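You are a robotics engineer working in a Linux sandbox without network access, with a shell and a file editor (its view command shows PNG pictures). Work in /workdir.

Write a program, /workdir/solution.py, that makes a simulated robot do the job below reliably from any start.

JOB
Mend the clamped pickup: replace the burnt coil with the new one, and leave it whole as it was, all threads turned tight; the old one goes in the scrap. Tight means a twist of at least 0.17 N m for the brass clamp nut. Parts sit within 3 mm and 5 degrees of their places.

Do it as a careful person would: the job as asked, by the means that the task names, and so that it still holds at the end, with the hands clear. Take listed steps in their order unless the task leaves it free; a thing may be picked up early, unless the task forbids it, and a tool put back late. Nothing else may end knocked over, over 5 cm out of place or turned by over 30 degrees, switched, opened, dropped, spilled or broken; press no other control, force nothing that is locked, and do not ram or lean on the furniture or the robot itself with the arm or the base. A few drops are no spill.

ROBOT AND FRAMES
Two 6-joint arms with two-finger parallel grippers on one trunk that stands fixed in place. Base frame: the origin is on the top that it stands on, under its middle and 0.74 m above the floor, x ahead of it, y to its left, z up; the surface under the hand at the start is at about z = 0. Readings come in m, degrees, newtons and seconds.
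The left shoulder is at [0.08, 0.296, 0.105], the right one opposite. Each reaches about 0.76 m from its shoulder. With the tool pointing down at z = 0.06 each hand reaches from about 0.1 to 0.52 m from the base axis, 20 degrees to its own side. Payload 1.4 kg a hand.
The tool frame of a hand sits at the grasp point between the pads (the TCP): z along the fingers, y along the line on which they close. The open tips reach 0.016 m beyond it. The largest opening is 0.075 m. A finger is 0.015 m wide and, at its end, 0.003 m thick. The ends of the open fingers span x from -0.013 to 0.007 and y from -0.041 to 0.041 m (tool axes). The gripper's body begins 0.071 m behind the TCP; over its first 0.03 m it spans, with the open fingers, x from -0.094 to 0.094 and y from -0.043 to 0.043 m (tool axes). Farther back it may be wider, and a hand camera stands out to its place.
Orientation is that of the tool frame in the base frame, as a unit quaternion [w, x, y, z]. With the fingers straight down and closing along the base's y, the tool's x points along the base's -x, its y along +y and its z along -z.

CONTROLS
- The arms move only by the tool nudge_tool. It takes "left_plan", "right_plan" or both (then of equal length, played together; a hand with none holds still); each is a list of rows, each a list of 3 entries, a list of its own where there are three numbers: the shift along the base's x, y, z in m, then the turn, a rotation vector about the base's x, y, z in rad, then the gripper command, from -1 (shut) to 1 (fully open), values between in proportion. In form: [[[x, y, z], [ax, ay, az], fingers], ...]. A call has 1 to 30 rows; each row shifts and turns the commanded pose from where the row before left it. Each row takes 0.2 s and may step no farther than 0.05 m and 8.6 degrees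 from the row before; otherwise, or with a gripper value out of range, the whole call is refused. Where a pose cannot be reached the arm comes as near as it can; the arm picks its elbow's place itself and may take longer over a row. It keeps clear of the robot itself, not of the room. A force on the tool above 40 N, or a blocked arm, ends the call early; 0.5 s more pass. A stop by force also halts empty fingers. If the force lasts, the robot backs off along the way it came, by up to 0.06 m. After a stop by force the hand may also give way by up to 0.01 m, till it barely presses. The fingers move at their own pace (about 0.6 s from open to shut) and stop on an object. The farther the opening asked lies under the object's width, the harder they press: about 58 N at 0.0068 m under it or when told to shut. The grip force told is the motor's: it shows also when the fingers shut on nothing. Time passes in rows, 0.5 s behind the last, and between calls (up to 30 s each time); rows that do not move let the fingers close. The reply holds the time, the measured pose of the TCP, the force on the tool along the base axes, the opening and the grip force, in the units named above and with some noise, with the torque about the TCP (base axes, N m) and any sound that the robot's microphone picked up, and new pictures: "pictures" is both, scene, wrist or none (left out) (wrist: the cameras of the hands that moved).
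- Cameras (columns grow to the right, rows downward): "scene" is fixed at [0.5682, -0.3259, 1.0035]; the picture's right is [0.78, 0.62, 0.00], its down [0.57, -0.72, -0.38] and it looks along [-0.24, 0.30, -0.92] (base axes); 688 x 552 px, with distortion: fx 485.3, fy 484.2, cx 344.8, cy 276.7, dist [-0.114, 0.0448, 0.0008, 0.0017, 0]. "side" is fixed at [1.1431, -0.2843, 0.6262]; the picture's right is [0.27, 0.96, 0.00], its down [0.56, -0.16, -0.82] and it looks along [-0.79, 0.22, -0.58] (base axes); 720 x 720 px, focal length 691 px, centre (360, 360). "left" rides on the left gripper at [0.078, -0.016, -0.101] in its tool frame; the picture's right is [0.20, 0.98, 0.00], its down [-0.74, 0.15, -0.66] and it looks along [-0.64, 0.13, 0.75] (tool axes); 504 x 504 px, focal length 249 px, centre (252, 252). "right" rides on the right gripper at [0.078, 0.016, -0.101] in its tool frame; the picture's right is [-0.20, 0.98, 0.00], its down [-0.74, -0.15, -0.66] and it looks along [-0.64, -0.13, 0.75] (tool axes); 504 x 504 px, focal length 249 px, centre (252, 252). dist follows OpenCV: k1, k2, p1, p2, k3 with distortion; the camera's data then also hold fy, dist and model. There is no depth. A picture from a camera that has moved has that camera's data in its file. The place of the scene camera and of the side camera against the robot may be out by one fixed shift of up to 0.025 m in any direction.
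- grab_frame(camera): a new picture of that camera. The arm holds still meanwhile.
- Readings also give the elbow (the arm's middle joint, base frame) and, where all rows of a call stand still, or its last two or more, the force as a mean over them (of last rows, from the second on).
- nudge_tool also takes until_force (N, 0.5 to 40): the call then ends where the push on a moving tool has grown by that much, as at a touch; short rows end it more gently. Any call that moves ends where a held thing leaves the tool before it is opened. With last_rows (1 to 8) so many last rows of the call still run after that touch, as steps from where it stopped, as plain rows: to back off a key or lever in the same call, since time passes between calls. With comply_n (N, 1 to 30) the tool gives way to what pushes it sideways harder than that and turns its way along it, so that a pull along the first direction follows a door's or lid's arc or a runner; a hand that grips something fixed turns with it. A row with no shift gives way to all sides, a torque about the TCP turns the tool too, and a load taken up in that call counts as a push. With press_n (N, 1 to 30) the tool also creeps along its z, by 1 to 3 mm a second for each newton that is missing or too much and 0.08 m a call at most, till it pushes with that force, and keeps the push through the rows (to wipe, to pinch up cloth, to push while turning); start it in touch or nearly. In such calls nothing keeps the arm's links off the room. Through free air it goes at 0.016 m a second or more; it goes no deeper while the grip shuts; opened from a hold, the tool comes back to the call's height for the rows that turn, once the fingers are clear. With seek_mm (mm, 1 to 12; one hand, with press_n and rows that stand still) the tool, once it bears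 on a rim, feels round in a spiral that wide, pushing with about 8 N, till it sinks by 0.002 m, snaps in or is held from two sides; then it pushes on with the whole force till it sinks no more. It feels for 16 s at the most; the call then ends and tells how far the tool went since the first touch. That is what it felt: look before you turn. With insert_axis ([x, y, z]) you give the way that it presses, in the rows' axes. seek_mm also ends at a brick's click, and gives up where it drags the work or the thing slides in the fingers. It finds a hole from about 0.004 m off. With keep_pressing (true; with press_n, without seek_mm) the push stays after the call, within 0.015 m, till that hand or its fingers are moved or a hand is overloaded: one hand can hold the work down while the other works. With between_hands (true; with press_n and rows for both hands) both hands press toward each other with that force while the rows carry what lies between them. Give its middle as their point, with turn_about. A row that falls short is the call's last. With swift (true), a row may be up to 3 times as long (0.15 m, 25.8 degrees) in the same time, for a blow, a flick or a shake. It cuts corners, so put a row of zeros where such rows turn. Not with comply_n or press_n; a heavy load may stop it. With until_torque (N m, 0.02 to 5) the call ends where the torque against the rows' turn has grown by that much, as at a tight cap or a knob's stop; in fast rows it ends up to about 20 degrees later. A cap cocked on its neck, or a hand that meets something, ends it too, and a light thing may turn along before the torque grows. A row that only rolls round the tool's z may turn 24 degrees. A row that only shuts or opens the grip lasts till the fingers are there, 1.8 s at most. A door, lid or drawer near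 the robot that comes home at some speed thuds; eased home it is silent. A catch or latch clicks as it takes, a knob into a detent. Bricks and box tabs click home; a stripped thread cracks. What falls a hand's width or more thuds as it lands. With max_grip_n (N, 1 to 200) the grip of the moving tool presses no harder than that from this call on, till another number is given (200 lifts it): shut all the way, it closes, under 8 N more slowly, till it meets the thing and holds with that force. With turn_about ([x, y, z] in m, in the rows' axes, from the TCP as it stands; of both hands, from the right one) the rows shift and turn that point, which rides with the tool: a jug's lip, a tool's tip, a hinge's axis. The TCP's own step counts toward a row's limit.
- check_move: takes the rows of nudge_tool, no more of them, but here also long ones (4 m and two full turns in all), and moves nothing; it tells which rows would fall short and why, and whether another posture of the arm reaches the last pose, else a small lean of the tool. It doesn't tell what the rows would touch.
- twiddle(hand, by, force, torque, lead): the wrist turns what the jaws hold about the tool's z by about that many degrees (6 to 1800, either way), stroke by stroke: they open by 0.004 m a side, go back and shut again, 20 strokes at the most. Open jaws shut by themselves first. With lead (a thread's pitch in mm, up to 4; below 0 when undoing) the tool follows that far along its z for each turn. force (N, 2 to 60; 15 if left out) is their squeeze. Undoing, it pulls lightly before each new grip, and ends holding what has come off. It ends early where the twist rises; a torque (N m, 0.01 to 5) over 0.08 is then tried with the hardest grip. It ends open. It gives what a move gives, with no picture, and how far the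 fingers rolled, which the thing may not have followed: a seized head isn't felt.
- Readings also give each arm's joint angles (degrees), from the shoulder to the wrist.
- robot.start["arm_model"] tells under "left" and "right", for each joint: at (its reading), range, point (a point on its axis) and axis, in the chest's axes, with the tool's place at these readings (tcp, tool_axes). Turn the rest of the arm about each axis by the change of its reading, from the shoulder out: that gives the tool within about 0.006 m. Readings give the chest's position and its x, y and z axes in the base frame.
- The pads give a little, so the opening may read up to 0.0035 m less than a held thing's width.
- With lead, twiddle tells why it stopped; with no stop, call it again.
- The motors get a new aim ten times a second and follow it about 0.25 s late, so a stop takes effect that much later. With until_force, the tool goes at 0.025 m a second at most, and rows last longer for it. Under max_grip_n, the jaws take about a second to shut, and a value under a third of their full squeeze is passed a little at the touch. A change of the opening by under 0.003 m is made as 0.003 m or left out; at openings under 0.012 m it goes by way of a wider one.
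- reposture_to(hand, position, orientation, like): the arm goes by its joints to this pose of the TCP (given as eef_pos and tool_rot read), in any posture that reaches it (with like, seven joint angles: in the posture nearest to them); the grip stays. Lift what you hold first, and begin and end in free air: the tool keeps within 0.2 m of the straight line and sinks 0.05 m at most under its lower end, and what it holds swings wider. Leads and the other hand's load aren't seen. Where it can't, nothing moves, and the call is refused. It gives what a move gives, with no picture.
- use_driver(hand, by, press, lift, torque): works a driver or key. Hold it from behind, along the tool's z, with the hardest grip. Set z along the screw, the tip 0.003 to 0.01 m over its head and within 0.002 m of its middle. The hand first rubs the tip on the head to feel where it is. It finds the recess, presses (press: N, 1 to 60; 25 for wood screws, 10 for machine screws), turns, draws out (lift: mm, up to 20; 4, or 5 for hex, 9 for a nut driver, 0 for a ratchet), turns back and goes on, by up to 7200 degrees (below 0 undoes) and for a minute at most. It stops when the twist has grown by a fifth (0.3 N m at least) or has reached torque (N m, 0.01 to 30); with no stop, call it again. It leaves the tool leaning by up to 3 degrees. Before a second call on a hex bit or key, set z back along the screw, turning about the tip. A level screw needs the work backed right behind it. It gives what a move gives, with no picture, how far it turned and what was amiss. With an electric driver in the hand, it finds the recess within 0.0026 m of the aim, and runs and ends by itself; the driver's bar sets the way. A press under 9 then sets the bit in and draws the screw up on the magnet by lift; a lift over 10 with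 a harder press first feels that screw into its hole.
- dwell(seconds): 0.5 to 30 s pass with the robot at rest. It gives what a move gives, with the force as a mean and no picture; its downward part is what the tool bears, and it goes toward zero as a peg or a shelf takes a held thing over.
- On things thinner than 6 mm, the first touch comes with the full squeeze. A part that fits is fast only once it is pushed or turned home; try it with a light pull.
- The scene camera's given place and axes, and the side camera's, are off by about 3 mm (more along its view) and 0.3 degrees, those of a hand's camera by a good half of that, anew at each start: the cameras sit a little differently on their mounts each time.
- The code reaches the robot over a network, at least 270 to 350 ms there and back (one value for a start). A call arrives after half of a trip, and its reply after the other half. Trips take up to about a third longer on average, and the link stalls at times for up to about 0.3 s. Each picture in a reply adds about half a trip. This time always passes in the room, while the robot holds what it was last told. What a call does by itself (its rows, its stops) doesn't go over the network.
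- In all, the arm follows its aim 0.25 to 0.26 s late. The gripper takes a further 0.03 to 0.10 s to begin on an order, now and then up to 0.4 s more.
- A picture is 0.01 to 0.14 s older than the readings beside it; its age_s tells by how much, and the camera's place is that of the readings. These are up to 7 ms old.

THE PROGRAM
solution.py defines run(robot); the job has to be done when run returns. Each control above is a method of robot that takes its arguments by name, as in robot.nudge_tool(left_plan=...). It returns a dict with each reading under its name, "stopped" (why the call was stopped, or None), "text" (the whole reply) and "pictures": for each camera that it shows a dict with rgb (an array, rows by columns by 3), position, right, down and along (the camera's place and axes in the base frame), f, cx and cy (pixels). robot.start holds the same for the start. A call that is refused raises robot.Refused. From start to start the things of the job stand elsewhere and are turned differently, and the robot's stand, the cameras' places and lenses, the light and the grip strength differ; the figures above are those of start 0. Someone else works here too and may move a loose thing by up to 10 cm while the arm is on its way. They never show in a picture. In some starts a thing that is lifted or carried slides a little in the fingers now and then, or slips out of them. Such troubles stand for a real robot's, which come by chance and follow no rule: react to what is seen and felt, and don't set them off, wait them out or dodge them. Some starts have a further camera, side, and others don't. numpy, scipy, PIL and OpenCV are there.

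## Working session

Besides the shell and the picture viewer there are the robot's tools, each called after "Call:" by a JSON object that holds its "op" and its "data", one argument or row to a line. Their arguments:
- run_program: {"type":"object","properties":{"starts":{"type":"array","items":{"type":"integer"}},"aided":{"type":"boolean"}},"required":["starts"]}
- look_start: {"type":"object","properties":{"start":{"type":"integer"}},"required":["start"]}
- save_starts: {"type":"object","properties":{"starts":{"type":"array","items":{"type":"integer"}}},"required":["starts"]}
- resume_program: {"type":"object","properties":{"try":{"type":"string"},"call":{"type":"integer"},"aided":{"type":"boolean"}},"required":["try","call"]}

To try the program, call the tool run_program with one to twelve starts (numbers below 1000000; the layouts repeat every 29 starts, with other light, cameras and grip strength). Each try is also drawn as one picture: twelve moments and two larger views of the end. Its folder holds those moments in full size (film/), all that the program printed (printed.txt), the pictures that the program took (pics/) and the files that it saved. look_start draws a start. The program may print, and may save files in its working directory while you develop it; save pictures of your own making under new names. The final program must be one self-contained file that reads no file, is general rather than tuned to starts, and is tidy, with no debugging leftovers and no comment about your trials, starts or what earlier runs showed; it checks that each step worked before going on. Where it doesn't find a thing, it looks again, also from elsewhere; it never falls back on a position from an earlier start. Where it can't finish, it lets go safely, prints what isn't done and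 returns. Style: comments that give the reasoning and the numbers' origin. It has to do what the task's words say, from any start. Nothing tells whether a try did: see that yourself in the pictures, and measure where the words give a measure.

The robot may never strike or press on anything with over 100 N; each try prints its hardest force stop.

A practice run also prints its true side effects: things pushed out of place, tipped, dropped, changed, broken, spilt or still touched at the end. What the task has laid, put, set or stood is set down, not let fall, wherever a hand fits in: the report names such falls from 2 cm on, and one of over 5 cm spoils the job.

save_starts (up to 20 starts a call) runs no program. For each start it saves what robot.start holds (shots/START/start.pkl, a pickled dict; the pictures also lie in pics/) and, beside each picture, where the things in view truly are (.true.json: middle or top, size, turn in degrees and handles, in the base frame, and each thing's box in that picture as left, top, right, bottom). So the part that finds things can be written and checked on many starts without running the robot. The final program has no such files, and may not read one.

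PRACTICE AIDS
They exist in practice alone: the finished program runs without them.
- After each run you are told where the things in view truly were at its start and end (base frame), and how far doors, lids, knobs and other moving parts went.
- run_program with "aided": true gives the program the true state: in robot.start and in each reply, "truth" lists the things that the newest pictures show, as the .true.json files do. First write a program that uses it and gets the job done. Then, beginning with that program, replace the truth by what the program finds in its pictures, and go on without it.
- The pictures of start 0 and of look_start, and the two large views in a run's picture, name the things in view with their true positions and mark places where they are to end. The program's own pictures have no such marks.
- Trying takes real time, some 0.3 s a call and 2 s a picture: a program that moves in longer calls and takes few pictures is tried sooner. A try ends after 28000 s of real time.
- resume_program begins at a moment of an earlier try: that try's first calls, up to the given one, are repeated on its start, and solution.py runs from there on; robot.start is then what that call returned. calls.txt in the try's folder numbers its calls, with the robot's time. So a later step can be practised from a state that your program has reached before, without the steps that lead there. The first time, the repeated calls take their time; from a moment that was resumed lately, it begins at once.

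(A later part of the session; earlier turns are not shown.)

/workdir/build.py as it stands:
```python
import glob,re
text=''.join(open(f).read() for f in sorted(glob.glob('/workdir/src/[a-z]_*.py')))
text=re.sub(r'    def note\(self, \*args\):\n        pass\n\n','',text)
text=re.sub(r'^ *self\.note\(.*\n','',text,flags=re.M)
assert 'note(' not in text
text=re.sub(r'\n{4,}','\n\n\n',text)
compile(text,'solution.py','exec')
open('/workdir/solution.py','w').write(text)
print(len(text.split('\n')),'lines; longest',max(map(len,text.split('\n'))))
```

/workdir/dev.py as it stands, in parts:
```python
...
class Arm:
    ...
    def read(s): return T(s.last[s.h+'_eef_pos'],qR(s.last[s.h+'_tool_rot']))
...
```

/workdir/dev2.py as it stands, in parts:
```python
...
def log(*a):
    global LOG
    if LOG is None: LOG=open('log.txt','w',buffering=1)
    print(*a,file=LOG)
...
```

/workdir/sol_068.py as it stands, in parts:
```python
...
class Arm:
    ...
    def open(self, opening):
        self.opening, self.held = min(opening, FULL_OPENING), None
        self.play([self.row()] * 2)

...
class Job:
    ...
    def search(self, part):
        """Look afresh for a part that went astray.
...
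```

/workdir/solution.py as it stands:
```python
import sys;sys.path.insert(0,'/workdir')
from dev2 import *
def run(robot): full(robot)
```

Call:
{"op": "run_program", "data": {
  "starts": [313,306,299,310,342]
}}

```text
start 313: the program ran to its end; ended at 2038 s after 1147 calls; force stops 0; side effects: none; picture: runs/088_start313/film.png
truly, at the start (base frame, m): potting jig middle [0.175, 0.207, 0.033], turned -84.0 degrees; magnet plate middle [0.175, 0.207, 0.028], turned -84.0 degrees; new coil middle [0.122, 0.008, 0.016], turned 136.0 degrees; cream pickup cover middle [0.175, 0.207, 0.034], turned -84.0 degrees; blue clamp bar middle [0.175, 0.207, 0.048], turned -84.0 degrees; brass clamp nut middle [0.168, 0.269, 0.059], turned -84.0 degrees; brass clamp nut middle [0.182, 0.145, 0.059], turned -84.0 degrees; scrap top [0.275, -0.295, 0.004], turned -89.0 degrees; scrap tray middle [0.275, -0.295, 0.013], turned -89.0 degrees; pickup leaflet middle [0.526, 0.096, 0.133], turned -80.0 degrees; coil board middle [0.193, -0.032, 0.005], turned -87.0 degrees; blue cloth middle [0.266, 0.643, 0.019], its own corners [[0.216, 0.63, 0.001], [0.278, 0.555, 0.001], [0.285, 0.576, 0.063], [0.306, 0.781, 0.001]], 24% lying open
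truly, at the end (base frame, m): potting jig middle [0.187, 0.213, 0.033], turned -94.0 degrees; magnet plate middle [0.187, 0.212, 0.028], turned -94.0 degrees; new coil middle [0.187, 0.213, 0.031], turned 87.0 degrees; cream pickup cover middle [0.188, 0.213, 0.034], turned -94.0 degrees; blue clamp bar middle [0.188, 0.212, 0.047], turned -94.0 degrees; brass clamp nut middle [0.191, 0.274, 0.058], turned 103.0 degrees; brass clamp nut middle [0.183, 0.151, 0.058], turned -85.0 degrees; burnt coil middle [0.271, -0.294, 0.011], turned 105.0 degrees; scrap top [0.275, -0.295, 0.004], turned -89.0 degrees; scrap tray middle [0.275, -0.295, 0.013], turned -89.0 degrees; pickup leaflet middle [0.526, 0.096, 0.133], turned -80.0 degrees; coil board middle [0.193, -0.032, 0.005], turned -87.0 degrees; blue cloth middle [0.266, 0.643, 0.019], its own corners [[0.216, 0.63, 0.001], [0.278, 0.555, 0.001], [0.285, 0.576, 0.063], [0.306, 0.781, 0.001]], 24% lying open
done

start 306: the program ran to its end; ended at 2042 s after 1210 calls; force stops 0; side effects: none; picture: runs/088_start306/film.png
truly, at the start (base frame, m): potting jig middle [0.219, 0.247, 0.033], turned -38.0 degrees; magnet plate middle [0.219, 0.247, 0.028], turned -38.0 degrees; new coil middle [0.229, 0.036, 0.016], turned 35.0 degrees; cream pickup cover middle [0.219, 0.247, 0.034], turned -38.0 degrees; blue clamp bar middle [0.219, 0.247, 0.048], turned -38.0 degrees; brass clamp nut middle [0.17, 0.285, 0.059], turned -38.0 degrees; brass clamp nut middle [0.268, 0.208, 0.059], turned -38.0 degrees; scrap top [0.273, -0.234, 0.004], turned -83.0 degrees; pickup leaflet middle [0.563, 0.205, 0.133], turned -84.0 degrees; scrap tray middle [0.273, -0.234, 0.013], turned -83.0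 degrees; coil board middle [0.243, 0.0, 0.005], turned -90.0 degrees; blue cloth middle [0.316, 0.693, 0.019], its own corners [[0.266, 0.68, 0.001], [0.328, 0.605, 0.001], [0.335, 0.626, 0.063], [0.356, 0.831, 0.001]], 24% lying open
truly, at the end (base frame, m): potting jig middle [0.224, 0.254, 0.033], turned -45.0 degrees; magnet plate middle [0.224, 0.254, 0.028], turned -45.0 degrees; cream pickup cover middle [0.223, 0.254, 0.034], turned -46.0 degrees; blue clamp bar middle [0.224, 0.255, 0.047], turned -45.0 degrees; brass clamp nut middle [0.18, 0.298, 0.058], turned -90.0 degrees; brass clamp nut middle [0.267, 0.21, 0.058], turned -13.0 degrees; burnt coil middle [0.274, -0.233, 0.011], turned 95.0 degrees; scrap top [0.273, -0.234, 0.004], turned -83.0 degrees; scrap tray middle [0.273, -0.234, 0.013], turned -83.0 degrees; pickup leaflet middle [0.563, 0.205, 0.133], turned -84.0 degrees; coil board middle [0.243, 0.0, 0.005], turned -90.0 degrees; blue cloth middle [0.316, 0.693, 0.019], its own corners [[0.266, 0.68, 0.001], [0.328, 0.605, 0.001], [0.335, 0.626, 0.063], [0.356, 0.831, 0.001]], 24% lying open
done

start 299: the program ran to its end; ended at 1915 s after 1012 calls; force stops 0; side effects: none; picture: runs/088_start299/film.png
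truly, at the start (base frame, m): potting jig middle [0.192, 0.206, 0.033], turned -78.0 degrees; magnet plate middle [0.192, 0.206, 0.028], turned -78.0 degrees; new coil middle [0.167, -0.127, 0.016], turned 126.0 degrees; cream pickup cover middle [0.192, 0.206, 0.034], turned -78.0 degrees; blue clamp bar middle [0.192, 0.206, 0.048], turned -78.0 degrees; brass clamp nut middle [0.179, 0.267, 0.059], turned -78.0 degrees; brass clamp nut middle [0.205, 0.146, 0.059], turned -78.0 degrees; scrap top [0.39, -0.318, 0.004], turned -70.0 degrees; scrap tray middle [0.39, -0.318, 0.013], turned -70.0 degrees; pickup leaflet middle [0.57, 0.03, 0.133], turned -79.0 degrees; coil board middle [0.239, -0.05, 0.005], turned -86.0 degrees; blue cloth middle [0.316, 0.593, 0.019], its own corners [[0.266, 0.58, 0.001], [0.328, 0.505, 0.001], [0.335, 0.526, 0.063], [0.356, 0.731, 0.001]], 24% lying open
truly, at the end (base frame, m): potting jig middle [0.203, 0.212, 0.033], turned -87.0 degrees; magnet plate middle [0.203, 0.212, 0.028], turned -87.0 degrees; new coil middle [0.204, 0.212, 0.031], turned 93.0 degrees; cream pickup cover middle [0.203, 0.211, 0.034], turned -88.0 degrees; blue clamp bar middle [0.204, 0.212, 0.047], turned -88.0 degrees; brass clamp nut middle [0.2, 0.274, 0.058], turned -82.0 degrees; brass clamp nut middle [0.205, 0.15, 0.058], turned -41.0 degrees; burnt coil middle [0.394, -0.32, 0.011], turned 116.0 degrees; scrap top [0.39, -0.318, 0.004], turned -70.0 degrees; scrap tray middle [0.39, -0.318, 0.013], turned -70.0 degrees; pickup leaflet middle [0.57, 0.03, 0.133], turned -79.0 degrees; coil board middle [0.239, -0.05, 0.005], turned -86.0 degrees; blue cloth middle [0.316, 0.593, 0.019], its own corners [[0.266, 0.58, 0.001], [0.328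, 0.505, 0.001], [0.335, 0.526, 0.063], [0.356, 0.731, 0.001]], 24% lying open
done

start 310: the program ran to its end; ended at 1854 s after 1028 calls; force stops 0; side effects: none; picture: runs/088_start310/film.png
truly, at the start (base frame, m): potting jig middle [0.175, 0.21, 0.033], turned -84.0 degrees; magnet plate middle [0.175, 0.21, 0.028], turned -84.0 degrees; new coil middle [0.277, 0.145, 0.007], turned 4.0 degrees; cream pickup cover middle [0.175, 0.21, 0.034], turned -84.0 degrees; blue clamp bar middle [0.175, 0.21, 0.048], turned -84.0 degrees; brass clamp nut middle [0.169, 0.272, 0.059], turned -84.0 degrees; brass clamp nut middle [0.181, 0.149, 0.059], turned -84.0 degrees; scrap top [0.376, -0.296, 0.004], turned -90.0 degrees; scrap tray middle [0.376, -0.296, 0.013], turned -90.0 degrees; pickup leaflet middle [0.626, 0.151, 0.133], turned -97.0 degrees; coil board middle [0.302, -0.042, 0.005], turned -93.0 degrees; blue cloth middle [0.366, 0.643, 0.019], its own corners [[0.316, 0.63, 0.001], [0.378, 0.555, 0.001], [0.385, 0.576, 0.063], [0.406, 0.781, 0.001]], 24% lying open
truly, at the end (base frame, m): potting jig middle [0.177, 0.211, 0.033], turned -86.0 degrees; magnet plate middle [0.177, 0.211, 0.028], turned -86.0 degrees; new coil middle [0.177, 0.21, 0.031], turned -85.0 degrees; cream pickup cover middle [0.176, 0.21, 0.034], turned -86.0 degrees; blue clamp bar middle [0.177, 0.211, 0.048], turned -86.0 degrees; brass clamp nut middle [0.172, 0.273, 0.059], turned 120.0 degrees; brass clamp nut middle [0.181, 0.149, 0.059], turned 153.0 degrees; burnt coil middle [0.38, -0.295, 0.011], turned -104.0 degrees; scrap top [0.376, -0.296, 0.004], turned -90.0 degrees; scrap tray middle [0.376, -0.296, 0.013], turned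 -90.0 degrees; pickup leaflet middle [0.626, 0.151, 0.133], turned -97.0 degrees; coil board middle [0.303, -0.042, 0.005], turned -93.0 degrees; blue cloth middle [0.366, 0.643, 0.019], its own corners [[0.316, 0.63, 0.001], [0.378, 0.555, 0.001], [0.385, 0.576, 0.063], [0.406, 0.781, 0.001]], 24% lying open
done

start 342: the program ran to its end; ended at 2084 s after 1197 calls; force stops 0; side effects: none; picture: runs/088_start342/film.png
truly, at the start (base frame, m): potting jig middle [0.175, 0.207, 0.033], turned -84.0 degrees; magnet plate middle [0.175, 0.207, 0.028], turned -84.0 degrees; new coil middle [0.122, 0.008, 0.016], turned 136.0 degrees; cream pickup cover middle [0.175, 0.207, 0.034], turned -84.0 degrees; blue clamp bar middle [0.175, 0.207, 0.048], turned -84.0 degrees; brass clamp nut middle [0.168, 0.269, 0.059], turned -84.0 degrees; brass clamp nut middle [0.182, 0.145, 0.059], turned -84.0 degrees; scrap top [0.275, -0.295, 0.004], turned -89.0 degrees; scrap tray middle [0.275, -0.295, 0.013], turned -89.0 degrees; pickup leaflet middle [0.526, 0.096, 0.133], turned -80.0 degrees; coil board middle [0.193, -0.032, 0.005], turned -87.0 degrees; blue cloth middle [0.266, 0.643, 0.019], its own corners [[0.216, 0.63, 0.001], [0.278, 0.555, 0.001], [0.285, 0.576, 0.063], [0.306, 0.781, 0.001]], 24% lying open
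truly, at the end (base frame, m): potting jig middle [0.189, 0.212, 0.033], turned -93.0 degrees; magnet plate middle [0.189, 0.212, 0.028], turned -93.0 degrees; new coil middle [0.189, 0.212, 0.031], turned 87.0 degrees; cream pickup cover middle [0.189, 0.212, 0.034], turned -94.0 degrees; blue clamp bar middle [0.19, 0.212, 0.047], turned -93.0 degrees; brass clamp nut middle [0.193, 0.274, 0.058], turned 113.0 degrees; brass clamp nut middle [0.185, 0.15, 0.058], turned -49.0 degrees; burnt coil middle [0.27, -0.294, 0.011], turned 104.0 degrees; scrap top [0.275, -0.295, 0.004], turned -89.0 degrees; scrap tray middle [0.275, -0.295, 0.013], turned -89.0 degrees; pickup leaflet middle [0.526, 0.096, 0.133], turned -80.0 degrees; coil board middle [0.193, -0.032, 0.005], turned -87.0 degrees; blue cloth middle [0.266, 0.643, 0.019], its own corners [[0.216, 0.63, 0.001], [0.278, 0.555, 0.001], [0.285, 0.576, 0.063], [0.306, 0.781, 0.001]], 24% lying open
done
```

```bash
cd /workdir && cp sol_068.py solution.py; python3 - <<'EOF'
import re,glob,numpy as np
for f in sorted(glob.glob('runs/088_*/log.txt')):
    L=open(f).read().split('\n');rows=[]
    for i,l in enumerate(L):
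        m=re.search(r'WIDE ([\d.]+) ([\d.]+) \[(.*)\]',l)
        if m: rows.append((float(m[1]),float(m[2]),np.array(m[3].split(),float),i))
    n=sum('see jig' in l for l in L)
    acc=[r for r in rows if r[1]>max(r[0]+0.08,0.6)]
    far=[r for r in rows if np.hypot(*r[2][:2])>3]
    print(f,'sees',n,'wide',len(rows),'accepted',len(acc),'far',len(far),'mishaps',sum('MISHAP' in l for l in L),'slid',sum('left the tool' in l for l in L))
    for r in acc[:12]: print('   acc',r[0],r[1],r[2].round(1),L[r[3]+1].strip()[:30])
    print('   far not accepted, gain:',sorted([round(r[1]-r[0],2) for r in far if not any(r is a for a in acc)])[-8:])
EOF
```

```text
runs/088_start299/log.txt sees 133 wide 109 accepted 1 far 0 mishaps 0 slid 0
   acc 0.52 0.62 [-0.2 -0.6 -0.1  2.3 -0.5  9.7] [866] see jig 0.62 at [204.3 2
   far not accepted, gain: []
runs/088_start306/log.txt sees 144 wide 63 accepted 2 far 1 mishaps 0 slid 0
   acc 0.26 0.92 [ -9.1  14.1   4.5  42.9 132.3 -57.3] [5] see jig 0.92 at [218.8 238
   acc 0.83 0.91 [-0.1  0.1  0.2 -5.4  0.4 -2.8] [829] see jig 0.91 at [217.9 2
   far not accepted, gain: []
runs/088_start310/log.txt sees 138 wide 112 accepted 0 far 0 mishaps 0 slid 0
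   far not accepted, gain: []
runs/088_start313/log.txt sees 140 wide 34 accepted 5 far 1 mishaps 0 slid 0
   acc 0.38 0.95 [  -9.4    1.1   -0.3 -149.4    7.2   -2.8] [5] see jig 0.95 at [181.1 197
   acc 0.72 0.88 [-0.4 -0.4  0.3 -1.4 -1.2  4.9] [737] see jig 0.88 at [173.2 2
   acc 0.69 0.83 [-0.5 -0.5  0.3 -1.5 -2.4  3.9] [773] see jig 0.83 at [173.6 2
   acc 0.77 0.86 [-0.2 -0.4  0.3 -0.1 -0.9  5.2] [814] see jig 0.86 at [173.2 2
   acc 0.77 0.86 [-1.2 -0.1  0.1  4.7 -0.1  2.6] [820] see jig 0.86 at [172.7 2
   far not accepted, gain: []
runs/088_start342/log.txt sees 145 wide 90 accepted 2 far 2 mishaps 0 slid 0
   acc 0.52 0.94 [-13.1  -0.4   4.7 -55.6  23.   -4.9] [5] see jig 0.94 at [180.9 198
   acc 0.72 0.81 [ 0.   0.   0.  -0.3 -0.4 -0.3] [477] see jig 0.81 at [172.6 2
   far not accepted, gain: [0.02]
```

```bash
cd /workdir && python3 - <<'EOF'
import re
for s in (313,):
    L=open(f'runs/088_start{s}/log.txt').read().split('\n');last=None;out=[]
    M=None
    for l in L:
        m=re.search(r'see jig [\d.]+ at \[\s*([-\d.]+)\s+([-\d.]+)\s+[-\d.]+\s*\] yaw ([-\d.]+)',l)
        if m: last=f'{float(m[1]):.0f},{float(m[2]):.0f},{float(m[3]):.0f}'
        m=re.search(r'sweep<(unscrew|run_down).*M=\[(.*?)\] w=([\d.]+)',l)
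        if m and float(m[3])<0.03: M=m[2].split(',')[2]
        if 'turns' in l: out.append(f'{l.split()[1]}:{last}:{M}')
        elif ' rise ' in l: out.append(f'r{last}')
        elif '=== state' in l: print(l[4:50],'|',last,'|',' '.join(out[::2] if len(out)>16 else out));out=[]
EOF
```

```text
state 112 0 finding the jig | 158,207,96 | 
state 208 1 taking off the clamp nut | 160,206,97 | 0.61:160,206,96: -0.02 1.22:160,206,97: -0.06 1.83:160,206,96: -0.05 2.44:159,205,96: -0.04 3.06:159,205,96: -0.06 3.67:160,205,96: -0.03 4.28:160,206,96: -0.02 4.89:160,206,97: -0.02 5.5:160,206,96: -0.07 6.11:160,206,96: -0.01 6.72:160,206,96: -0.01 7.33:160,206,96: -0.01
state 403 2 taking off the clamp nut | 171,212,86 | 0.25:159,207,96: -0.07 0.75:160,207,95: -0.03 1.25:161,208,94: -0.01 1.75:162,208,93: -0.04 2.25:163,208,93: -0.08 2.75:163,209,92: -0.03 3.25:165,210,91: -0.04 3.75:166,210,90: -0.03 4.25:167,211,89: -0.08 4.75:169,211,88: -0.06 5.25:169,211,87: -0.08 5.75:171,212,86: -0.07 6.25:171,212,86: 0.01 6.75:171,212,86: -0.04
state 421 3 taking off the clamp bar | 172,210,86 | 
state 439 4 taking off the cover | 171,210,86 | 
state 457 5 taking off the burnt coil | 172,211,86 | 
state 496 6 fitting the new coil | 170,212,86 | 
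state 524 7 fitting the cover | 172,211,86 | 
state 560 8 fitting the clamp bar | 172,211,86 | 
state 648 9 fitting the clamp nut | 173,210,86 | r173,210,86 r173,210,86 r173,210,86 r173,211,86 r172,210,86 r173,210,86 r173,210,87 r172,210,86 r173,211,86 r173,210,86
state 848 10 fitting the clamp nut | 173,214,87 | r174,214,86 r174,214,86 r173,213,87 r173,214,86 r173,214,86 r173,213,86 r173,214,86 r173,214,87 r173,213,87 r173,214,87 r173,214,87
state 1107 11 tightening the nuts | 173,211,87 | r173,211,87 r174,214,87 r173,210,87 r173,214,87 r173,210,87 r174,214,87 r173,210,87 r173,214,87 r173,210,87 r174,213,87 r173,210,87 r174,214,87 r173,211,86 r174,214,87 r173,211,87
state 1145 12 scrapping the burnt coil | 173,211,87 | 
```

```bash
cd /workdir && python3 build.py && cp solution.py sol_089.py && diff sol_068.py sol_089.py; python3 -m pyflakes solution.py 2>/dev/null; grep -n "open(\"\|open('\|import " solution.py | head -12
```

```text
1884 lines; longest 120
988a989,990
>         doubt = {self.jig: spread(12, height if arm.calibrated else 6, tilt, 5),
>                  self.tray: spread(15, 12, 3, 5)}.get(thing, spread(12, 5, 8, 0.1 if thing.round else 5))
989a992,995
>         if thing is self.jig and match < 0.9:  # its long edges still match when it has slid along them
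>             other, better = self.sighting(arm, view, thing, last, doubt, without)
>             if better > max(match + 0.08, SURE):
>                 pose, match = other, better
995,996d1000
<             doubt = {self.jig: spread(12, height if arm.calibrated else 6, tilt, 5),
<                      self.tray: spread(15, 12, 3, 5)}.get(thing, spread(12, 5, 8, 0.1 if thing.round else 5))
1548c1552,1554
<             if self.sweep(nut, low, high, PITCH * (turns[nut] < free - 0.5), bound=True):
---
>             threaded = turns[nut] < free - 0.5
>             slid_off = self.sweep(nut, low, high, PITCH * threaded, bound=True)
>             if slid_off and threaded:
1552c1558,1561
<             if self.sweep(nut, high, low):
---
>             if slid_off:  # at its thread's end the nut stands still, and the fingers may slide round and off it
>                 self.clear_hands()
>                 low, high = self.straddle(nut, 0)
>             elif self.sweep(nut, high, low):
3:import re
4:from contextlib import suppress
5:from functools import cached_property
7:import cv2
8:import numpy as np
9:from scipy.optimize import least_squares
10:from scipy.spatial.transform import Rotation
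```

Call:
{"op": "run_program", "data": {
  "starts": [290,291,292,293,294,295,296,297,298,300,301,371]
}}

```text
start 290: the program ran to its end; ended at 2059 s after 1097 calls; force stops 0; side effects: none; picture: runs/089_start290/film.png
truly, at the start (base frame, m): potting jig middle [0.134, -0.131, 0.033], turned -43.0 degrees; magnet plate middle [0.134, -0.131, 0.028], turned -43.0 degrees; new coil middle [0.553, -0.064, 0.016], turned 44.0 degrees; cream pickup cover middle [0.134, -0.131, 0.034], turned -43.0 degrees; blue clamp bar middle [0.134, -0.131, 0.048], turned -43.0 degrees; brass clamp nut middle [0.089, -0.089, 0.059], turned -43.0 degrees; brass clamp nut middle [0.18, -0.173, 0.059], turned -43.0 degrees; scrap top [0.713, 0.106, 0.004], turned -20.0 degrees; pickup leaflet middle [0.382, 0.344, 0.133], turned -3.0 degrees; coil board middle [0.454, -0.003, 0.005], turned 9.0 degrees; scrap tray middle [0.713, 0.106, 0.013], turned -20.0 degrees
truly, at the end (base frame, m): potting jig middle [0.134, -0.131, 0.033], turned -45.0 degrees; magnet plate middle [0.134, -0.131, 0.028], turned -46.0 degrees; new coil middle [0.135, -0.131, 0.031], turned 135.0 degrees; cream pickup cover middle [0.134, -0.131, 0.034], turned -46.0 degrees; blue clamp bar middle [0.135, -0.131, 0.047], turned -45.0 degrees; brass clamp nut middle [0.09, -0.087, 0.058], turned -111.0 degrees; brass clamp nut middle [0.178, -0.175, 0.058], turned -59.0 degrees; burnt coil middle [0.699, 0.11, 0.011], turned -107.0 degrees; scrap top [0.713, 0.106, 0.004], turned -20.0 degrees; pickup leaflet middle [0.382, 0.344, 0.133], turned -3.0 degrees; coil board middle [0.454, -0.003, 0.005], turned 9.0 degrees; scrap tray middle [0.713, 0.106, 0.013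], turned -20.0 degrees
The pickup is mended, and the burnt coil is in the scrap.

start 291: the program ran to its end; ended at 1883 s after 1020 calls; force stops 0; side effects: none; picture: runs/089_start291/film.png
truly, at the start (base frame, m): potting jig middle [0.194, 0.048, 0.033], turned -51.0 degrees; magnet plate middle [0.194, 0.048, 0.028], turned -51.0 degrees; new coil middle [0.391, -0.051, 0.013], turned 60.0 degrees; cream pickup cover middle [0.194, 0.048, 0.034], turned -51.0 degrees; blue clamp bar middle [0.194, 0.048, 0.048], turned -51.0 degrees; brass clamp nut middle [0.155, 0.096, 0.059], turned -51.0 degrees; brass clamp nut middle [0.234, 0.0, 0.059], turned -51.0 degrees; scrap top [0.788, 0.058, 0.004], turned 19.0 degrees; pickup leaflet middle [0.367, 0.343, 0.133], turned -1.0 degrees; coil board middle [0.53, -0.005, 0.005], turned 0.0 degrees; scrap tray middle [0.788, 0.058, 0.013], turned 19.0 degrees
truly, at the end (base frame, m): potting jig middle [0.196, 0.051, 0.033], turned -53.0 degrees; magnet plate middle [0.195, 0.051, 0.028], turned -53.0 degrees; new coil middle [0.195, 0.051, 0.031], turned -52.0 degrees; cream pickup cover middle [0.195, 0.052, 0.034], turned -53.0 degrees; blue clamp bar middle [0.197, 0.051, 0.047], turned -53.0 degrees; brass clamp nut middle [0.158, 0.1, 0.058], turned -107.0 degrees; brass clamp nut middle [0.233, 0.001, 0.058], turned -138.0 degrees; burnt coil middle [0.779, 0.055, 0.011], turned 67.0 degrees; scrap top [0.788, 0.058, 0.004], turned 19.0 degrees; pickup leaflet middle [0.367, 0.343, 0.133], turned -1.0 degrees; coil board middle [0.53, -0.005, 0.005], turned 0.0 degrees; scrap tray middle [0.788, 0.058, 0.013], turned 19.0 degrees
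The pickup is mended, and the burnt coil is in the scrap.

start 292: the program ran to its end; ended at 1619 s after 788 calls; force stops 0; side effects: none; picture: runs/089_start292/film.png
truly, at the start (base frame, m): potting jig middle [0.302, 0.216, 0.033], turned -119.0 degrees; magnet plate middle [0.302, 0.216, 0.028], turned -119.0 degrees; new coil middle [0.243, 0.061, 0.016], turned 139.0 degrees; cream pickup cover middle [0.302, 0.216, 0.034], turned -119.0 degrees; blue clamp bar middle [0.302, 0.216, 0.048], turned -119.0 degrees; brass clamp nut middle [0.332, 0.27, 0.059], turned -119.0 degrees; brass clamp nut middle [0.272, 0.162, 0.059], turned -119.0 degrees; scrap top [0.369, -0.284, 0.004], turned -115.0 degrees; scrap tray middle [0.369, -0.284, 0.013], turned -115.0 degrees; pickup leaflet middle [0.609, 0.078, 0.133], turned -85.0 degrees; coil board middle [0.294, -0.022, 0.005], turned -89.0 degrees; blue cloth middle [0.366, 0.643, 0.019], its own corners [[0.316, 0.63, 0.001], [0.378, 0.555, 0.001], [0.385, 0.576, 0.063], [0.406, 0.781, 0.001]], 24% lying open
truly, at the end (base frame, m): potting jig middle [0.302, 0.216, 0.033], turned -119.0 degrees; magnet plate middle [0.303, 0.215, 0.028], turned -119.0 degrees; cream pickup cover middle [0.302, 0.214, 0.034], turned -119.0 degrees; blue clamp bar middle [0.303, 0.214, 0.047], turned -119.0 degrees; brass clamp nut middle [0.332, 0.27, 0.058], turned -118.0 degrees; brass clamp nut middle [0.272, 0.161, 0.058], turned -89.0 degrees; burnt coil middle [0.367, -0.286, 0.011], turned -118.0 degrees; scrap top [0.369, -0.284, 0.004], turned -115.0 degrees; scrap tray middle [0.369, -0.284, 0.013], turned -115.0 degrees; pickup leaflet middle [0.609, 0.078, 0.133], turned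 -85.0 degrees; coil board middle [0.294, -0.022, 0.005], turned -89.0 degrees; blue cloth middle [0.366, 0.643, 0.019], its own corners [[0.316, 0.63, 0.001], [0.378, 0.555, 0.001], [0.385, 0.576, 0.063], [0.406, 0.781, 0.001]], 24% lying open
The pickup is mended, and the burnt coil is in the scrap.

start 293: the program ran to its end; ended at 1685 s after 828 calls; force stops 0; side effects: none; picture: runs/089_start293/film.png
truly, at the start (base frame, m): potting jig middle [0.266, 0.361, 0.033], turned -109.0 degrees; magnet plate middle [0.266, 0.361, 0.028], turned -109.0 degrees; new coil middle [0.223, 0.071, 0.016], turned -89.0 degrees; cream pickup cover middle [0.266, 0.361, 0.034], turned -109.0 degrees; blue clamp bar middle [0.266, 0.361, 0.048], turned -109.0 degrees; brass clamp nut middle [0.286, 0.42, 0.059], turned -109.0 degrees; brass clamp nut middle [0.247, 0.302, 0.059], turned -109.0 degrees; scrap top [0.344, -0.291, 0.004], turned -108.0 degrees; scrap tray middle [0.344, -0.291, 0.013], turned -108.0 degrees; coil board middle [0.305, -0.043, 0.005], turned -88.0 degrees; pickup leaflet middle [0.646, 0.078, 0.133], turned -86.0 degrees; blue cloth middle [0.366, 0.643, 0.019], its own corners [[0.316, 0.63, 0.001], [0.378, 0.555, 0.001], [0.385, 0.576, 0.063], [0.406, 0.781, 0.001]], 24% lying open
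truly, at the end (base frame, m): potting jig middle [0.267, 0.361, 0.033], turned -109.0 degrees; magnet plate middle [0.267, 0.361, 0.028], turned -109.0 degrees; new coil middle [0.267, 0.361, 0.031], turned 71.0 degrees; cream pickup cover middle [0.266, 0.36, 0.034], turned -110.0 degrees; blue clamp bar middle [0.267, 0.361, 0.047], turned -109.0 degrees; brass clamp nut middle [0.287, 0.42, 0.058], turned -112.0 degrees; brass clamp nut middle [0.246, 0.303, 0.058], turned -123.0 degrees; burnt coil middle [0.349, -0.292, 0.011], turned -117.0 degrees; scrap top [0.347, -0.293, 0.004], turned -108.0 degrees; scrap tray middle [0.347, -0.293, 0.013], turned -108.0 degrees; coil board middle [0.305, -0.043, 0.005], turned -88.0 degrees; pickup leaflet middle [0.646, 0.078, 0.133], turned -86.0 degrees; blue cloth middle [0.366, 0.643, 0.019], its own corners [[0.316, 0.63, 0.001], [0.378, 0.555, 0.001], [0.385, 0.576, 0.063], [0.406, 0.781, 0.001]], 24% lying open
The pickup is mended, and the burnt coil is in the scrap.

start 294: the program ran to its end; ended at 1765 s after 858 calls; force stops 0; side effects: none; picture: runs/089_start294/film.png
truly, at the start (base frame, m): potting jig middle [0.285, 0.254, 0.033], turned -128.0 degrees; magnet plate middle [0.285, 0.254, 0.028], turned -128.0 degrees; new coil middle [0.286, 0.097, 0.007], turned -127.0 degrees; cream pickup cover middle [0.285, 0.254, 0.034], turned -128.0 degrees; blue clamp bar middle [0.285, 0.254, 0.048], turned -128.0 degrees; brass clamp nut middle [0.323, 0.303, 0.059], turned -128.0 degrees; brass clamp nut middle [0.247, 0.205, 0.059], turned -128.0 degrees; scrap top [0.355, -0.381, 0.004], turned -88.0 degrees; scrap tray middle [0.355, -0.381, 0.013], turned -88.0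 degrees; coil board middle [0.298, -0.135, 0.005], turned -81.0 degrees; blue cloth middle [0.366, 0.543, 0.019], its own corners [[0.316, 0.53, 0.001], [0.378, 0.455, 0.001], [0.385, 0.476, 0.063], [0.406, 0.681, 0.001]], 24% lying open; pickup leaflet middle [0.604, 0.051, 0.133], turned -83.0 degrees; grey t-shirt middle [0.115, 0.556, 0.041], its own corners (two of the hem, then the upper outer ends) [[-0.021, 0.6, 0.002], [0.115, 0.574, 0.001], [0.029, 0.479, 0.003], [0.045, 0.635, 0.001]], the middle of its top edge [0.254, 0.547, 0.009], 13% lying open
truly, at the end (base frame, m): potting jig middle [0.285, 0.254, 0.033], turned -128.0 degrees; magnet plate middle [0.285, 0.254, 0.028], turned -128.0 degrees; cream pickup cover middle [0.286, 0.254, 0.034], turned -128.0 degrees; blue clamp bar middle [0.285, 0.253, 0.047], turned -128.0 degrees; brass clamp nut middle [0.323, 0.303, 0.058], turned -140.0 degrees; brass clamp nut middle [0.247, 0.205, 0.058], turned -128.0 degrees; burnt coil middle [0.359, -0.38, 0.011], turned 105.0 degrees; scrap top [0.356, -0.38, 0.004], turned -88.0 degrees; scrap tray middle [0.356, -0.38, 0.013], turned -88.0 degrees; coil board middle [0.298, -0.135, 0.005], turned -81.0 degrees; blue cloth middle [0.366, 0.543, 0.019], its own corners [[0.316, 0.53, 0.001], [0.378, 0.455, 0.001], [0.385, 0.476, 0.063], [0.406, 0.681, 0.001]], 24% lying open; pickup leaflet middle [0.604, 0.051, 0.133], turned -83.0 degrees; grey t-shirt middle [0.115, 0.556, 0.041], its own corners (two of the hem, then the upper outer ends) [[-0.021, 0.6, 0.002], [0.115, 0.574, 0.001], [0.029, 0.479, 0.003], [0.045, 0.635, 0.001]], the middle of its top edge [0.254, 0.547, 0.009], 13% lying open
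Trying again: the burnt coil slipped out of the fingers.
The pickup is mended, and the burnt coil is in the scrap.

start 295: the program ran to its end; ended at 1782 s after 911 calls; force stops 0; side effects: none; picture: runs/089_start295/film.png
truly, at the start (base frame, m): potting jig middle [0.188, 0.111, 0.033], turned -27.0 degrees; magnet plate middle [0.188, 0.111, 0.028], turned -27.0 degrees; new coil middle [0.276, -0.197, 0.016], turned -12.0 degrees; cream pickup cover middle [0.188, 0.111, 0.034], turned -27.0 degrees; blue clamp bar middle [0.188, 0.111, 0.048], turned -27.0 degrees; brass clamp nut middle [0.133, 0.139, 0.059], turned -27.0 degrees; brass clamp nut middle [0.243, 0.082, 0.059], turned -27.0 degrees; scrap top [0.399, -0.37, 0.004], turned -76.0 degrees; scrap tray middle [0.399, -0.37, 0.013], turned -76.0 degrees; coil board middle [0.301, -0.12, 0.005], turned -94.0 degrees; blue cloth middle [0.366, 0.543, 0.019], its own corners [[0.316, 0.53, 0.001], [0.378, 0.455, 0.001], [0.385, 0.476, 0.063], [0.406, 0.681, 0.001]], 24% lying open; pickup leaflet middle [0.604, 0.07, 0.133], turned -94.0 degrees; grey t-shirt middle [0.115, 0.556, 0.041], its own corners (two of the hem, then the upper outer ends) [[-0.021, 0.6, 0.002], [0.115, 0.574, 0.001], [0.029, 0.479, 0.003], [0.045, 0.635, 0.001]], the middle of its top edge [0.254, 0.547, 0.009], 13% lying open
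truly, at the end (base frame, m): potting jig middle [0.189, 0.117, 0.033], turned -32.0 degrees; magnet plate middle [0.19, 0.117, 0.028], turned -32.0 degrees; cream pickup cover middle [0.189, 0.117, 0.034], turned -32.0 degrees; blue clamp bar middle [0.191, 0.117, 0.047], turned -32.0 degrees; brass clamp nut middle [0.137, 0.15, 0.058], turned -110.0 degrees; brass clamp nut middle [0.242, 0.084, 0.058], turned -111.0 degrees; burnt coil middle [0.402, -0.372, 0.011], turned -69.0 degrees; scrap top [0.399, -0.37, 0.004], turned -76.0 degrees; scrap tray middle [0.399, -0.37, 0.013], turned -76.0 degrees; coil board middle [0.301, -0.12, 0.005], turned -94.0 degrees; blue cloth middle [0.366, 0.543, 0.019], its own corners [[0.316, 0.53, 0.001], [0.378, 0.455, 0.001], [0.385, 0.476, 0.063], [0.406, 0.681, 0.001]], 24% lying open; pickup leaflet middle [0.604, 0.07, 0.133], turned -94.0 degrees; grey t-shirt middle [0.115, 0.556, 0.041], its own corners (two of the hem, then the upper outer ends) [[-0.021, 0.6, 0.002], [0.115, 0.574, 0.001], [0.029, 0.479, 0.003], [0.045, 0.635, 0.001]], the middle of its top edge [0.254, 0.547, 0.009], 13% lying open
Trying again: the burnt coil slipped out of the fingers.
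The pickup is mended, and the burnt coil is in the scrap.

start 296: the program ran to its end; ended at 1998 s after 1006 calls; force stops 0; side effects: none; picture: runs/089_start296/film.png
truly, at the start (base frame, m): potting jig middle [0.232, 0.341, 0.033], turned -63.0 degrees; magnet plate middle [0.232, 0.341, 0.028], turned -63.0 degrees; new coil middle [0.22, 0.071, 0.014], turned 65.0 degrees; cream pickup cover middle [0.232, 0.341, 0.034], turned -63.0 degrees; blue clamp bar middle [0.232, 0.341, 0.048], turned -63.0 degrees; brass clamp nut middle [0.204, 0.396, 0.059], turned -63.0 degrees; brass clamp nut middle [0.26, 0.285, 0.059], turned -63.0 degrees; scrap top [0.344, -0.3, 0.004], turned -84.0 degrees; scrap tray middle [0.344, -0.3, 0.013], turned -84.0 degrees; pickup leaflet middle [0.609, 0.188, 0.133], turned -95.0 degrees; coil board middle [0.301, -0.057, 0.005], turned -84.0 degrees; blue cloth middle [0.366, 0.643, 0.019], its own corners [[0.316, 0.63, 0.001], [0.378, 0.555, 0.001], [0.385, 0.576, 0.063], [0.406, 0.781, 0.001]], 24% lying open
truly, at the end (base frame, m): potting jig middle [0.236, 0.343, 0.033], turned -64.0 degrees; magnet plate middle [0.237, 0.343, 0.028], turned -64.0 degrees; cream pickup cover middle [0.236, 0.343, 0.034], turned -64.0 degrees; blue clamp bar middle [0.237, 0.343, 0.047], turned -64.0 degrees; brass clamp nut middle [0.209, 0.398, 0.058], turned -60.0 degrees; brass clamp nut middle [0.264, 0.287, 0.058], turned 32.0 degrees; burnt coil middle [0.347, -0.301, 0.011], turned -76.0 degrees; scrap top [0.344, -0.3, 0.004], turned -84.0 degrees; scrap tray middle [0.344, -0.3, 0.013], turned -84.0 degrees; pickup leaflet middle [0.609, 0.188, 0.133], turned -95.0 degrees; coil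 board middle [0.301, -0.057, 0.005], turned -84.0 degrees; blue cloth middle [0.366, 0.643, 0.019], its own corners [[0.316, 0.63, 0.001], [0.378, 0.555, 0.001], [0.385, 0.576, 0.063], [0.406, 0.781, 0.001]], 24% lying open
Trying again: the clamp nut slipped out of the fingers.
The pickup is mended, and the burnt coil is in the scrap.

start 297: the program ran to its end; ended at 1903 s after 863 calls; force stops 0; side effects: none; picture: runs/089_start297/film.png
truly, at the start (base frame, m): potting jig middle [0.199, -0.118, 0.033], turned 41.0 degrees; magnet plate middle [0.199, -0.118, 0.028], turned 41.0 degrees; new coil middle [0.333, -0.003, 0.007], turned 120.0 degrees; cream pickup cover middle [0.199, -0.118, 0.034], turned 41.0 degrees; blue clamp bar middle [0.199, -0.118, 0.048], turned 41.0 degrees; brass clamp nut middle [0.152, -0.158, 0.059], turned 41.0 degrees; brass clamp nut middle [0.246, -0.078, 0.059], turned 41.0 degrees; scrap top [0.8, 0.07, 0.004], turned 3.0 degrees; pickup leaflet middle [0.404, 0.333, 0.133], turned -7.0 degrees; coil board middle [0.54, -0.001, 0.005], turned 8.0 degrees
truly, at the end (base frame, m): potting jig middle [0.197, -0.117, 0.033], turned 38.0 degrees; magnet plate middle [0.197, -0.116, 0.028], turned 38.0 degrees; new coil middle [0.198, -0.117, 0.031], turned 38.0 degrees; cream pickup cover middle [0.197, -0.117, 0.034], turned 38.0 degrees; blue clamp bar middle [0.197, -0.118, 0.047], turned 38.0 degrees; brass clamp nut middle [0.148, -0.155, 0.058], turned 133.0 degrees; brass clamp nut middle [0.246, -0.078, 0.058], turned 97.0 degrees; burnt coil middle [0.771, 0.062, 0.011], turned 89.0 degrees; scrap top [0.8, 0.07, 0.004], turned 3.0 degrees; pickup leaflet middle [0.404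, 0.333, 0.133], turned -7.0 degrees; coil board middle [0.54, -0.001, 0.005], turned 8.0 degrees
Trying again: the burnt coil slipped out of the fingers.
Trying again: the burnt coil slipped out of the fingers.
The pickup is mended, and the burnt coil is in the scrap.

start 298: the program ran to its end; ended at 1800 s after 843 calls; force stops 0; side effects: none; picture: runs/089_start298/film.png
truly, at the start (base frame, m): potting jig middle [0.184, -0.13, 0.033], turned -6.0 degrees; magnet plate middle [0.184, -0.13, 0.028], turned -6.0 degrees; new coil middle [0.555, -0.076, 0.016], turned -56.0 degrees; cream pickup cover middle [0.184, -0.13, 0.034], turned -6.0 degrees; blue clamp bar middle [0.184, -0.13, 0.048], turned -6.0 degrees; brass clamp nut middle [0.123, -0.123, 0.059], turned -6.0 degrees; brass clamp nut middle [0.246, -0.137, 0.059], turned -6.0 degrees; scrap top [0.735, 0.104, 0.004], turned 24.0 degrees; pickup leaflet middle [0.356, 0.361, 0.133], turned -2.0 degrees; coil board middle [0.468, 0.003, 0.005], turned -13.0 degrees; scrap tray middle [0.735, 0.104, 0.013], turned 24.0 degrees
truly, at the end (base frame, m): potting jig middle [0.184, -0.129, 0.033], turned -8.0 degrees; magnet plate middle [0.184, -0.129, 0.028], turned -8.0 degrees; new coil middle [0.184, -0.129, 0.031], turned 172.0 degrees; cream pickup cover middle [0.184, -0.129, 0.034], turned -8.0 degrees; blue clamp bar middle [0.183, -0.128, 0.047], turned -8.0 degrees; brass clamp nut middle [0.123, -0.121, 0.058], turned 39.0 degrees; brass clamp nut middle [0.245, -0.138, 0.058], turned 44.0 degrees; burnt coil middle [0.728, 0.095, 0.011], turned 66.0 degrees; scrap top [0.735, 0.104, 0.004], turned 24.0 degrees; pickup leaflet middle [0.356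, 0.361, 0.133], turned -2.0 degrees; coil board middle [0.468, 0.003, 0.005], turned -13.0 degrees; scrap tray middle [0.735, 0.104, 0.013], turned 24.0 degrees
Trying again: the new coil slipped out of the fingers.
Trying again: the new coil slipped out of the fingers.
The pickup is mended, and the burnt coil is in the scrap.

start 300: the program ran to its end; ended at 1656 s after 790 calls; force stops 0; side effects: none; picture: runs/089_start300/film.png
truly, at the start (base frame, m): potting jig middle [0.204, 0.176, 0.033], turned -124.0 degrees; magnet plate middle [0.204, 0.176, 0.028], turned -124.0 degrees; new coil middle [0.257, -0.134, 0.016], turned 178.0 degrees; cream pickup cover middle [0.204, 0.176, 0.034], turned -124.0 degrees; blue clamp bar middle [0.204, 0.176, 0.048], turned -124.0 degrees; brass clamp nut middle [0.239, 0.227, 0.059], turned -124.0 degrees; brass clamp nut middle [0.17, 0.125, 0.059], turned -124.0 degrees; scrap top [0.405, -0.354, 0.004], turned -90.0 degrees; scrap tray middle [0.405, -0.354, 0.013], turned -90.0 degrees; coil board middle [0.302, -0.1, 0.005], turned -102.0 degrees; blue cloth middle [0.366, 0.543, 0.019], its own corners [[0.316, 0.53, 0.001], [0.378, 0.455, 0.001], [0.385, 0.476, 0.063], [0.406, 0.681, 0.001]], 24% lying open; pickup leaflet middle [0.611, 0.092, 0.133], turned -83.0 degrees; grey t-shirt middle [0.115, 0.556, 0.041], its own corners (two of the hem, then the upper outer ends) [[-0.021, 0.6, 0.002], [0.115, 0.574, 0.001], [0.029, 0.479, 0.003], [0.045, 0.635, 0.001]], the middle of its top edge [0.254, 0.547, 0.009], 13% lying open
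truly, at the end (base frame, m): potting jig middle [0.203, 0.177, 0.033], turned -124.0 degrees; magnet plate middle [0.203, 0.177, 0.028], turned -124.0 degrees; cream pickup cover middle [0.203, 0.177, 0.034], turned -124.0 degrees; blue clamp bar middle [0.203, 0.176, 0.047], turned -124.0 degrees; brass clamp nut middle [0.237, 0.229, 0.058], turned -153.0 degrees; brass clamp nut middle [0.169, 0.126, 0.058], turned -65.0 degrees; burnt coil middle [0.404, -0.353, 0.011], turned 97.0 degrees; scrap top [0.405, -0.354, 0.004], turned -91.0 degrees; scrap tray middle [0.405, -0.354, 0.013], turned -91.0 degrees; coil board middle [0.302, -0.1, 0.005], turned -102.0 degrees; blue cloth middle [0.366, 0.543, 0.019], its own corners [[0.316, 0.53, 0.001], [0.378, 0.455, 0.001], [0.385, 0.476, 0.063], [0.406, 0.681, 0.001]], 24% lying open; pickup leaflet middle [0.611, 0.092, 0.133], turned -83.0 degrees; grey t-shirt middle [0.115, 0.556, 0.041], its own corners (two of the hem, then the upper outer ends) [[-0.021, 0.6, 0.002], [0.115, 0.574, 0.001], [0.029, 0.479, 0.003], [0.045, 0.635, 0.001]], the middle of its top edge [0.254, 0.547, 0.009], 13% lying open
The pickup is mended, and the burnt coil is in the scrap.

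start 301: the program ran to its end; ended at 1863 s after 933 calls; force stops 0; side effects: none; picture: runs/089_start301/film.png
truly, at the start (base frame, m): potting jig middle [0.205, -0.137, 0.033], turned 36.0 degrees; magnet plate middle [0.205, -0.137, 0.028], turned 36.0 degrees; new coil middle [0.593, -0.012, 0.016], turned 38.0 degrees; cream pickup cover middle [0.205, -0.137, 0.034], turned 36.0 degrees; blue clamp bar middle [0.205, -0.137, 0.048], turned 36.0 degrees; brass clamp nut middle [0.154, -0.174, 0.059], turned 36.0 degrees; brass clamp nut middle [0.255, -0.101, 0.059], turned 36.0 degrees; scrap top [0.78, 0.087, 0.004], turned 13.0 degrees; pickup leaflet middle [0.388, 0.359, 0.133], turned 3.0 degrees; coil board middle [0.542, -0.004, 0.005], turned -4.0 degrees
truly, at the end (base frame, m): potting jig middle [0.204, -0.139, 0.033], turned 37.0 degrees; magnet plate middle [0.204, -0.139, 0.028], turned 37.0 degrees; new coil middle [0.204, -0.139, 0.031], turned 37.0 degrees; cream pickup cover middle [0.205, -0.14, 0.034], turned 37.0 degrees; blue clamp bar middle [0.205, -0.14, 0.047], turned 37.0 degrees; brass clamp nut middle [0.154, -0.176, 0.058], turned 93.0 degrees; brass clamp nut middle [0.254, -0.102, 0.058], turned 55.0 degrees; burnt coil middle [0.767, 0.081, 0.011], turned 74.0 degrees; scrap top [0.78, 0.087, 0.004], turned 13.0 degrees; pickup leaflet middle [0.388, 0.359, 0.133], turned 3.0 degrees; coil board middle [0.542, -0.004, 0.005], turned -4.0 degrees
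The pickup is mended, and the burnt coil is in the scrap.

start 371: the program ran to its end; ended at 2124 s after 1311 calls; force stops 0; side effects: none; picture: runs/089_start371/film.png
truly, at the start (base frame, m): potting jig middle [0.175, 0.207, 0.033], turned -84.0 degrees; magnet plate middle [0.175, 0.207, 0.028], turned -84.0 degrees; new coil middle [0.122, 0.008, 0.016], turned 136.0 degrees; cream pickup cover middle [0.175, 0.207, 0.034], turned -84.0 degrees; blue clamp bar middle [0.175, 0.207, 0.048], turned -84.0 degrees; brass clamp nut middle [0.168, 0.269, 0.059], turned -84.0 degrees; brass clamp nut middle [0.182, 0.145, 0.059], turned -84.0 degrees; scrap top [0.275, -0.295, 0.004], turned -89.0 degrees; scrap tray middle [0.275, -0.295, 0.013], turned -89.0 degrees; pickup leaflet middle [0.526, 0.096, 0.133], turned -80.0 degrees; coil board middle [0.193, -0.032, 0.005], turned -87.0 degrees; blue cloth middle [0.266, 0.643, 0.019], its own corners [[0.216, 0.63, 0.001], [0.278, 0.555, 0.001], [0.285, 0.576, 0.063], [0.306, 0.781, 0.001]], 24% lying open
truly, at the end (base frame, m): potting jig middle [0.182, 0.211, 0.033], turned -89.0 degrees; magnet plate middle [0.182, 0.211, 0.028], turned -89.0 degrees; new coil middle [0.182, 0.21, 0.031], turned 92.0 degrees; cream pickup cover middle [0.183, 0.211, 0.034], turned -89.0 degrees; blue clamp bar middle [0.183, 0.211, 0.047], turned -89.0 degrees; brass clamp nut middle [0.181, 0.273, 0.058], turned 114.0 degrees; brass clamp nut middle [0.183, 0.149, 0.058], turned -101.0 degrees; burnt coil middle [0.271, -0.294, 0.011], turned 105.0 degrees; scrap top [0.275, -0.295, 0.004], turned -89.0 degrees; scrap tray middle [0.275, -0.295, 0.013], turned -89.0 degrees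; pickup leaflet middle [0.526, 0.096, 0.133], turned -80.0 degrees; coil board middle [0.193, -0.032, 0.005], turned -87.0 degrees; blue cloth middle [0.266, 0.643, 0.019], its own corners [[0.216, 0.63, 0.001], [0.278, 0.555, 0.001], [0.285, 0.576, 0.063], [0.306, 0.781, 0.001]], 24% lying open
Trying again: the clamp nut does not sit right.
Trying again: the clamp nut slipped out of the fingers.
The pickup is mended, and the burnt coil is in the scrap.
```

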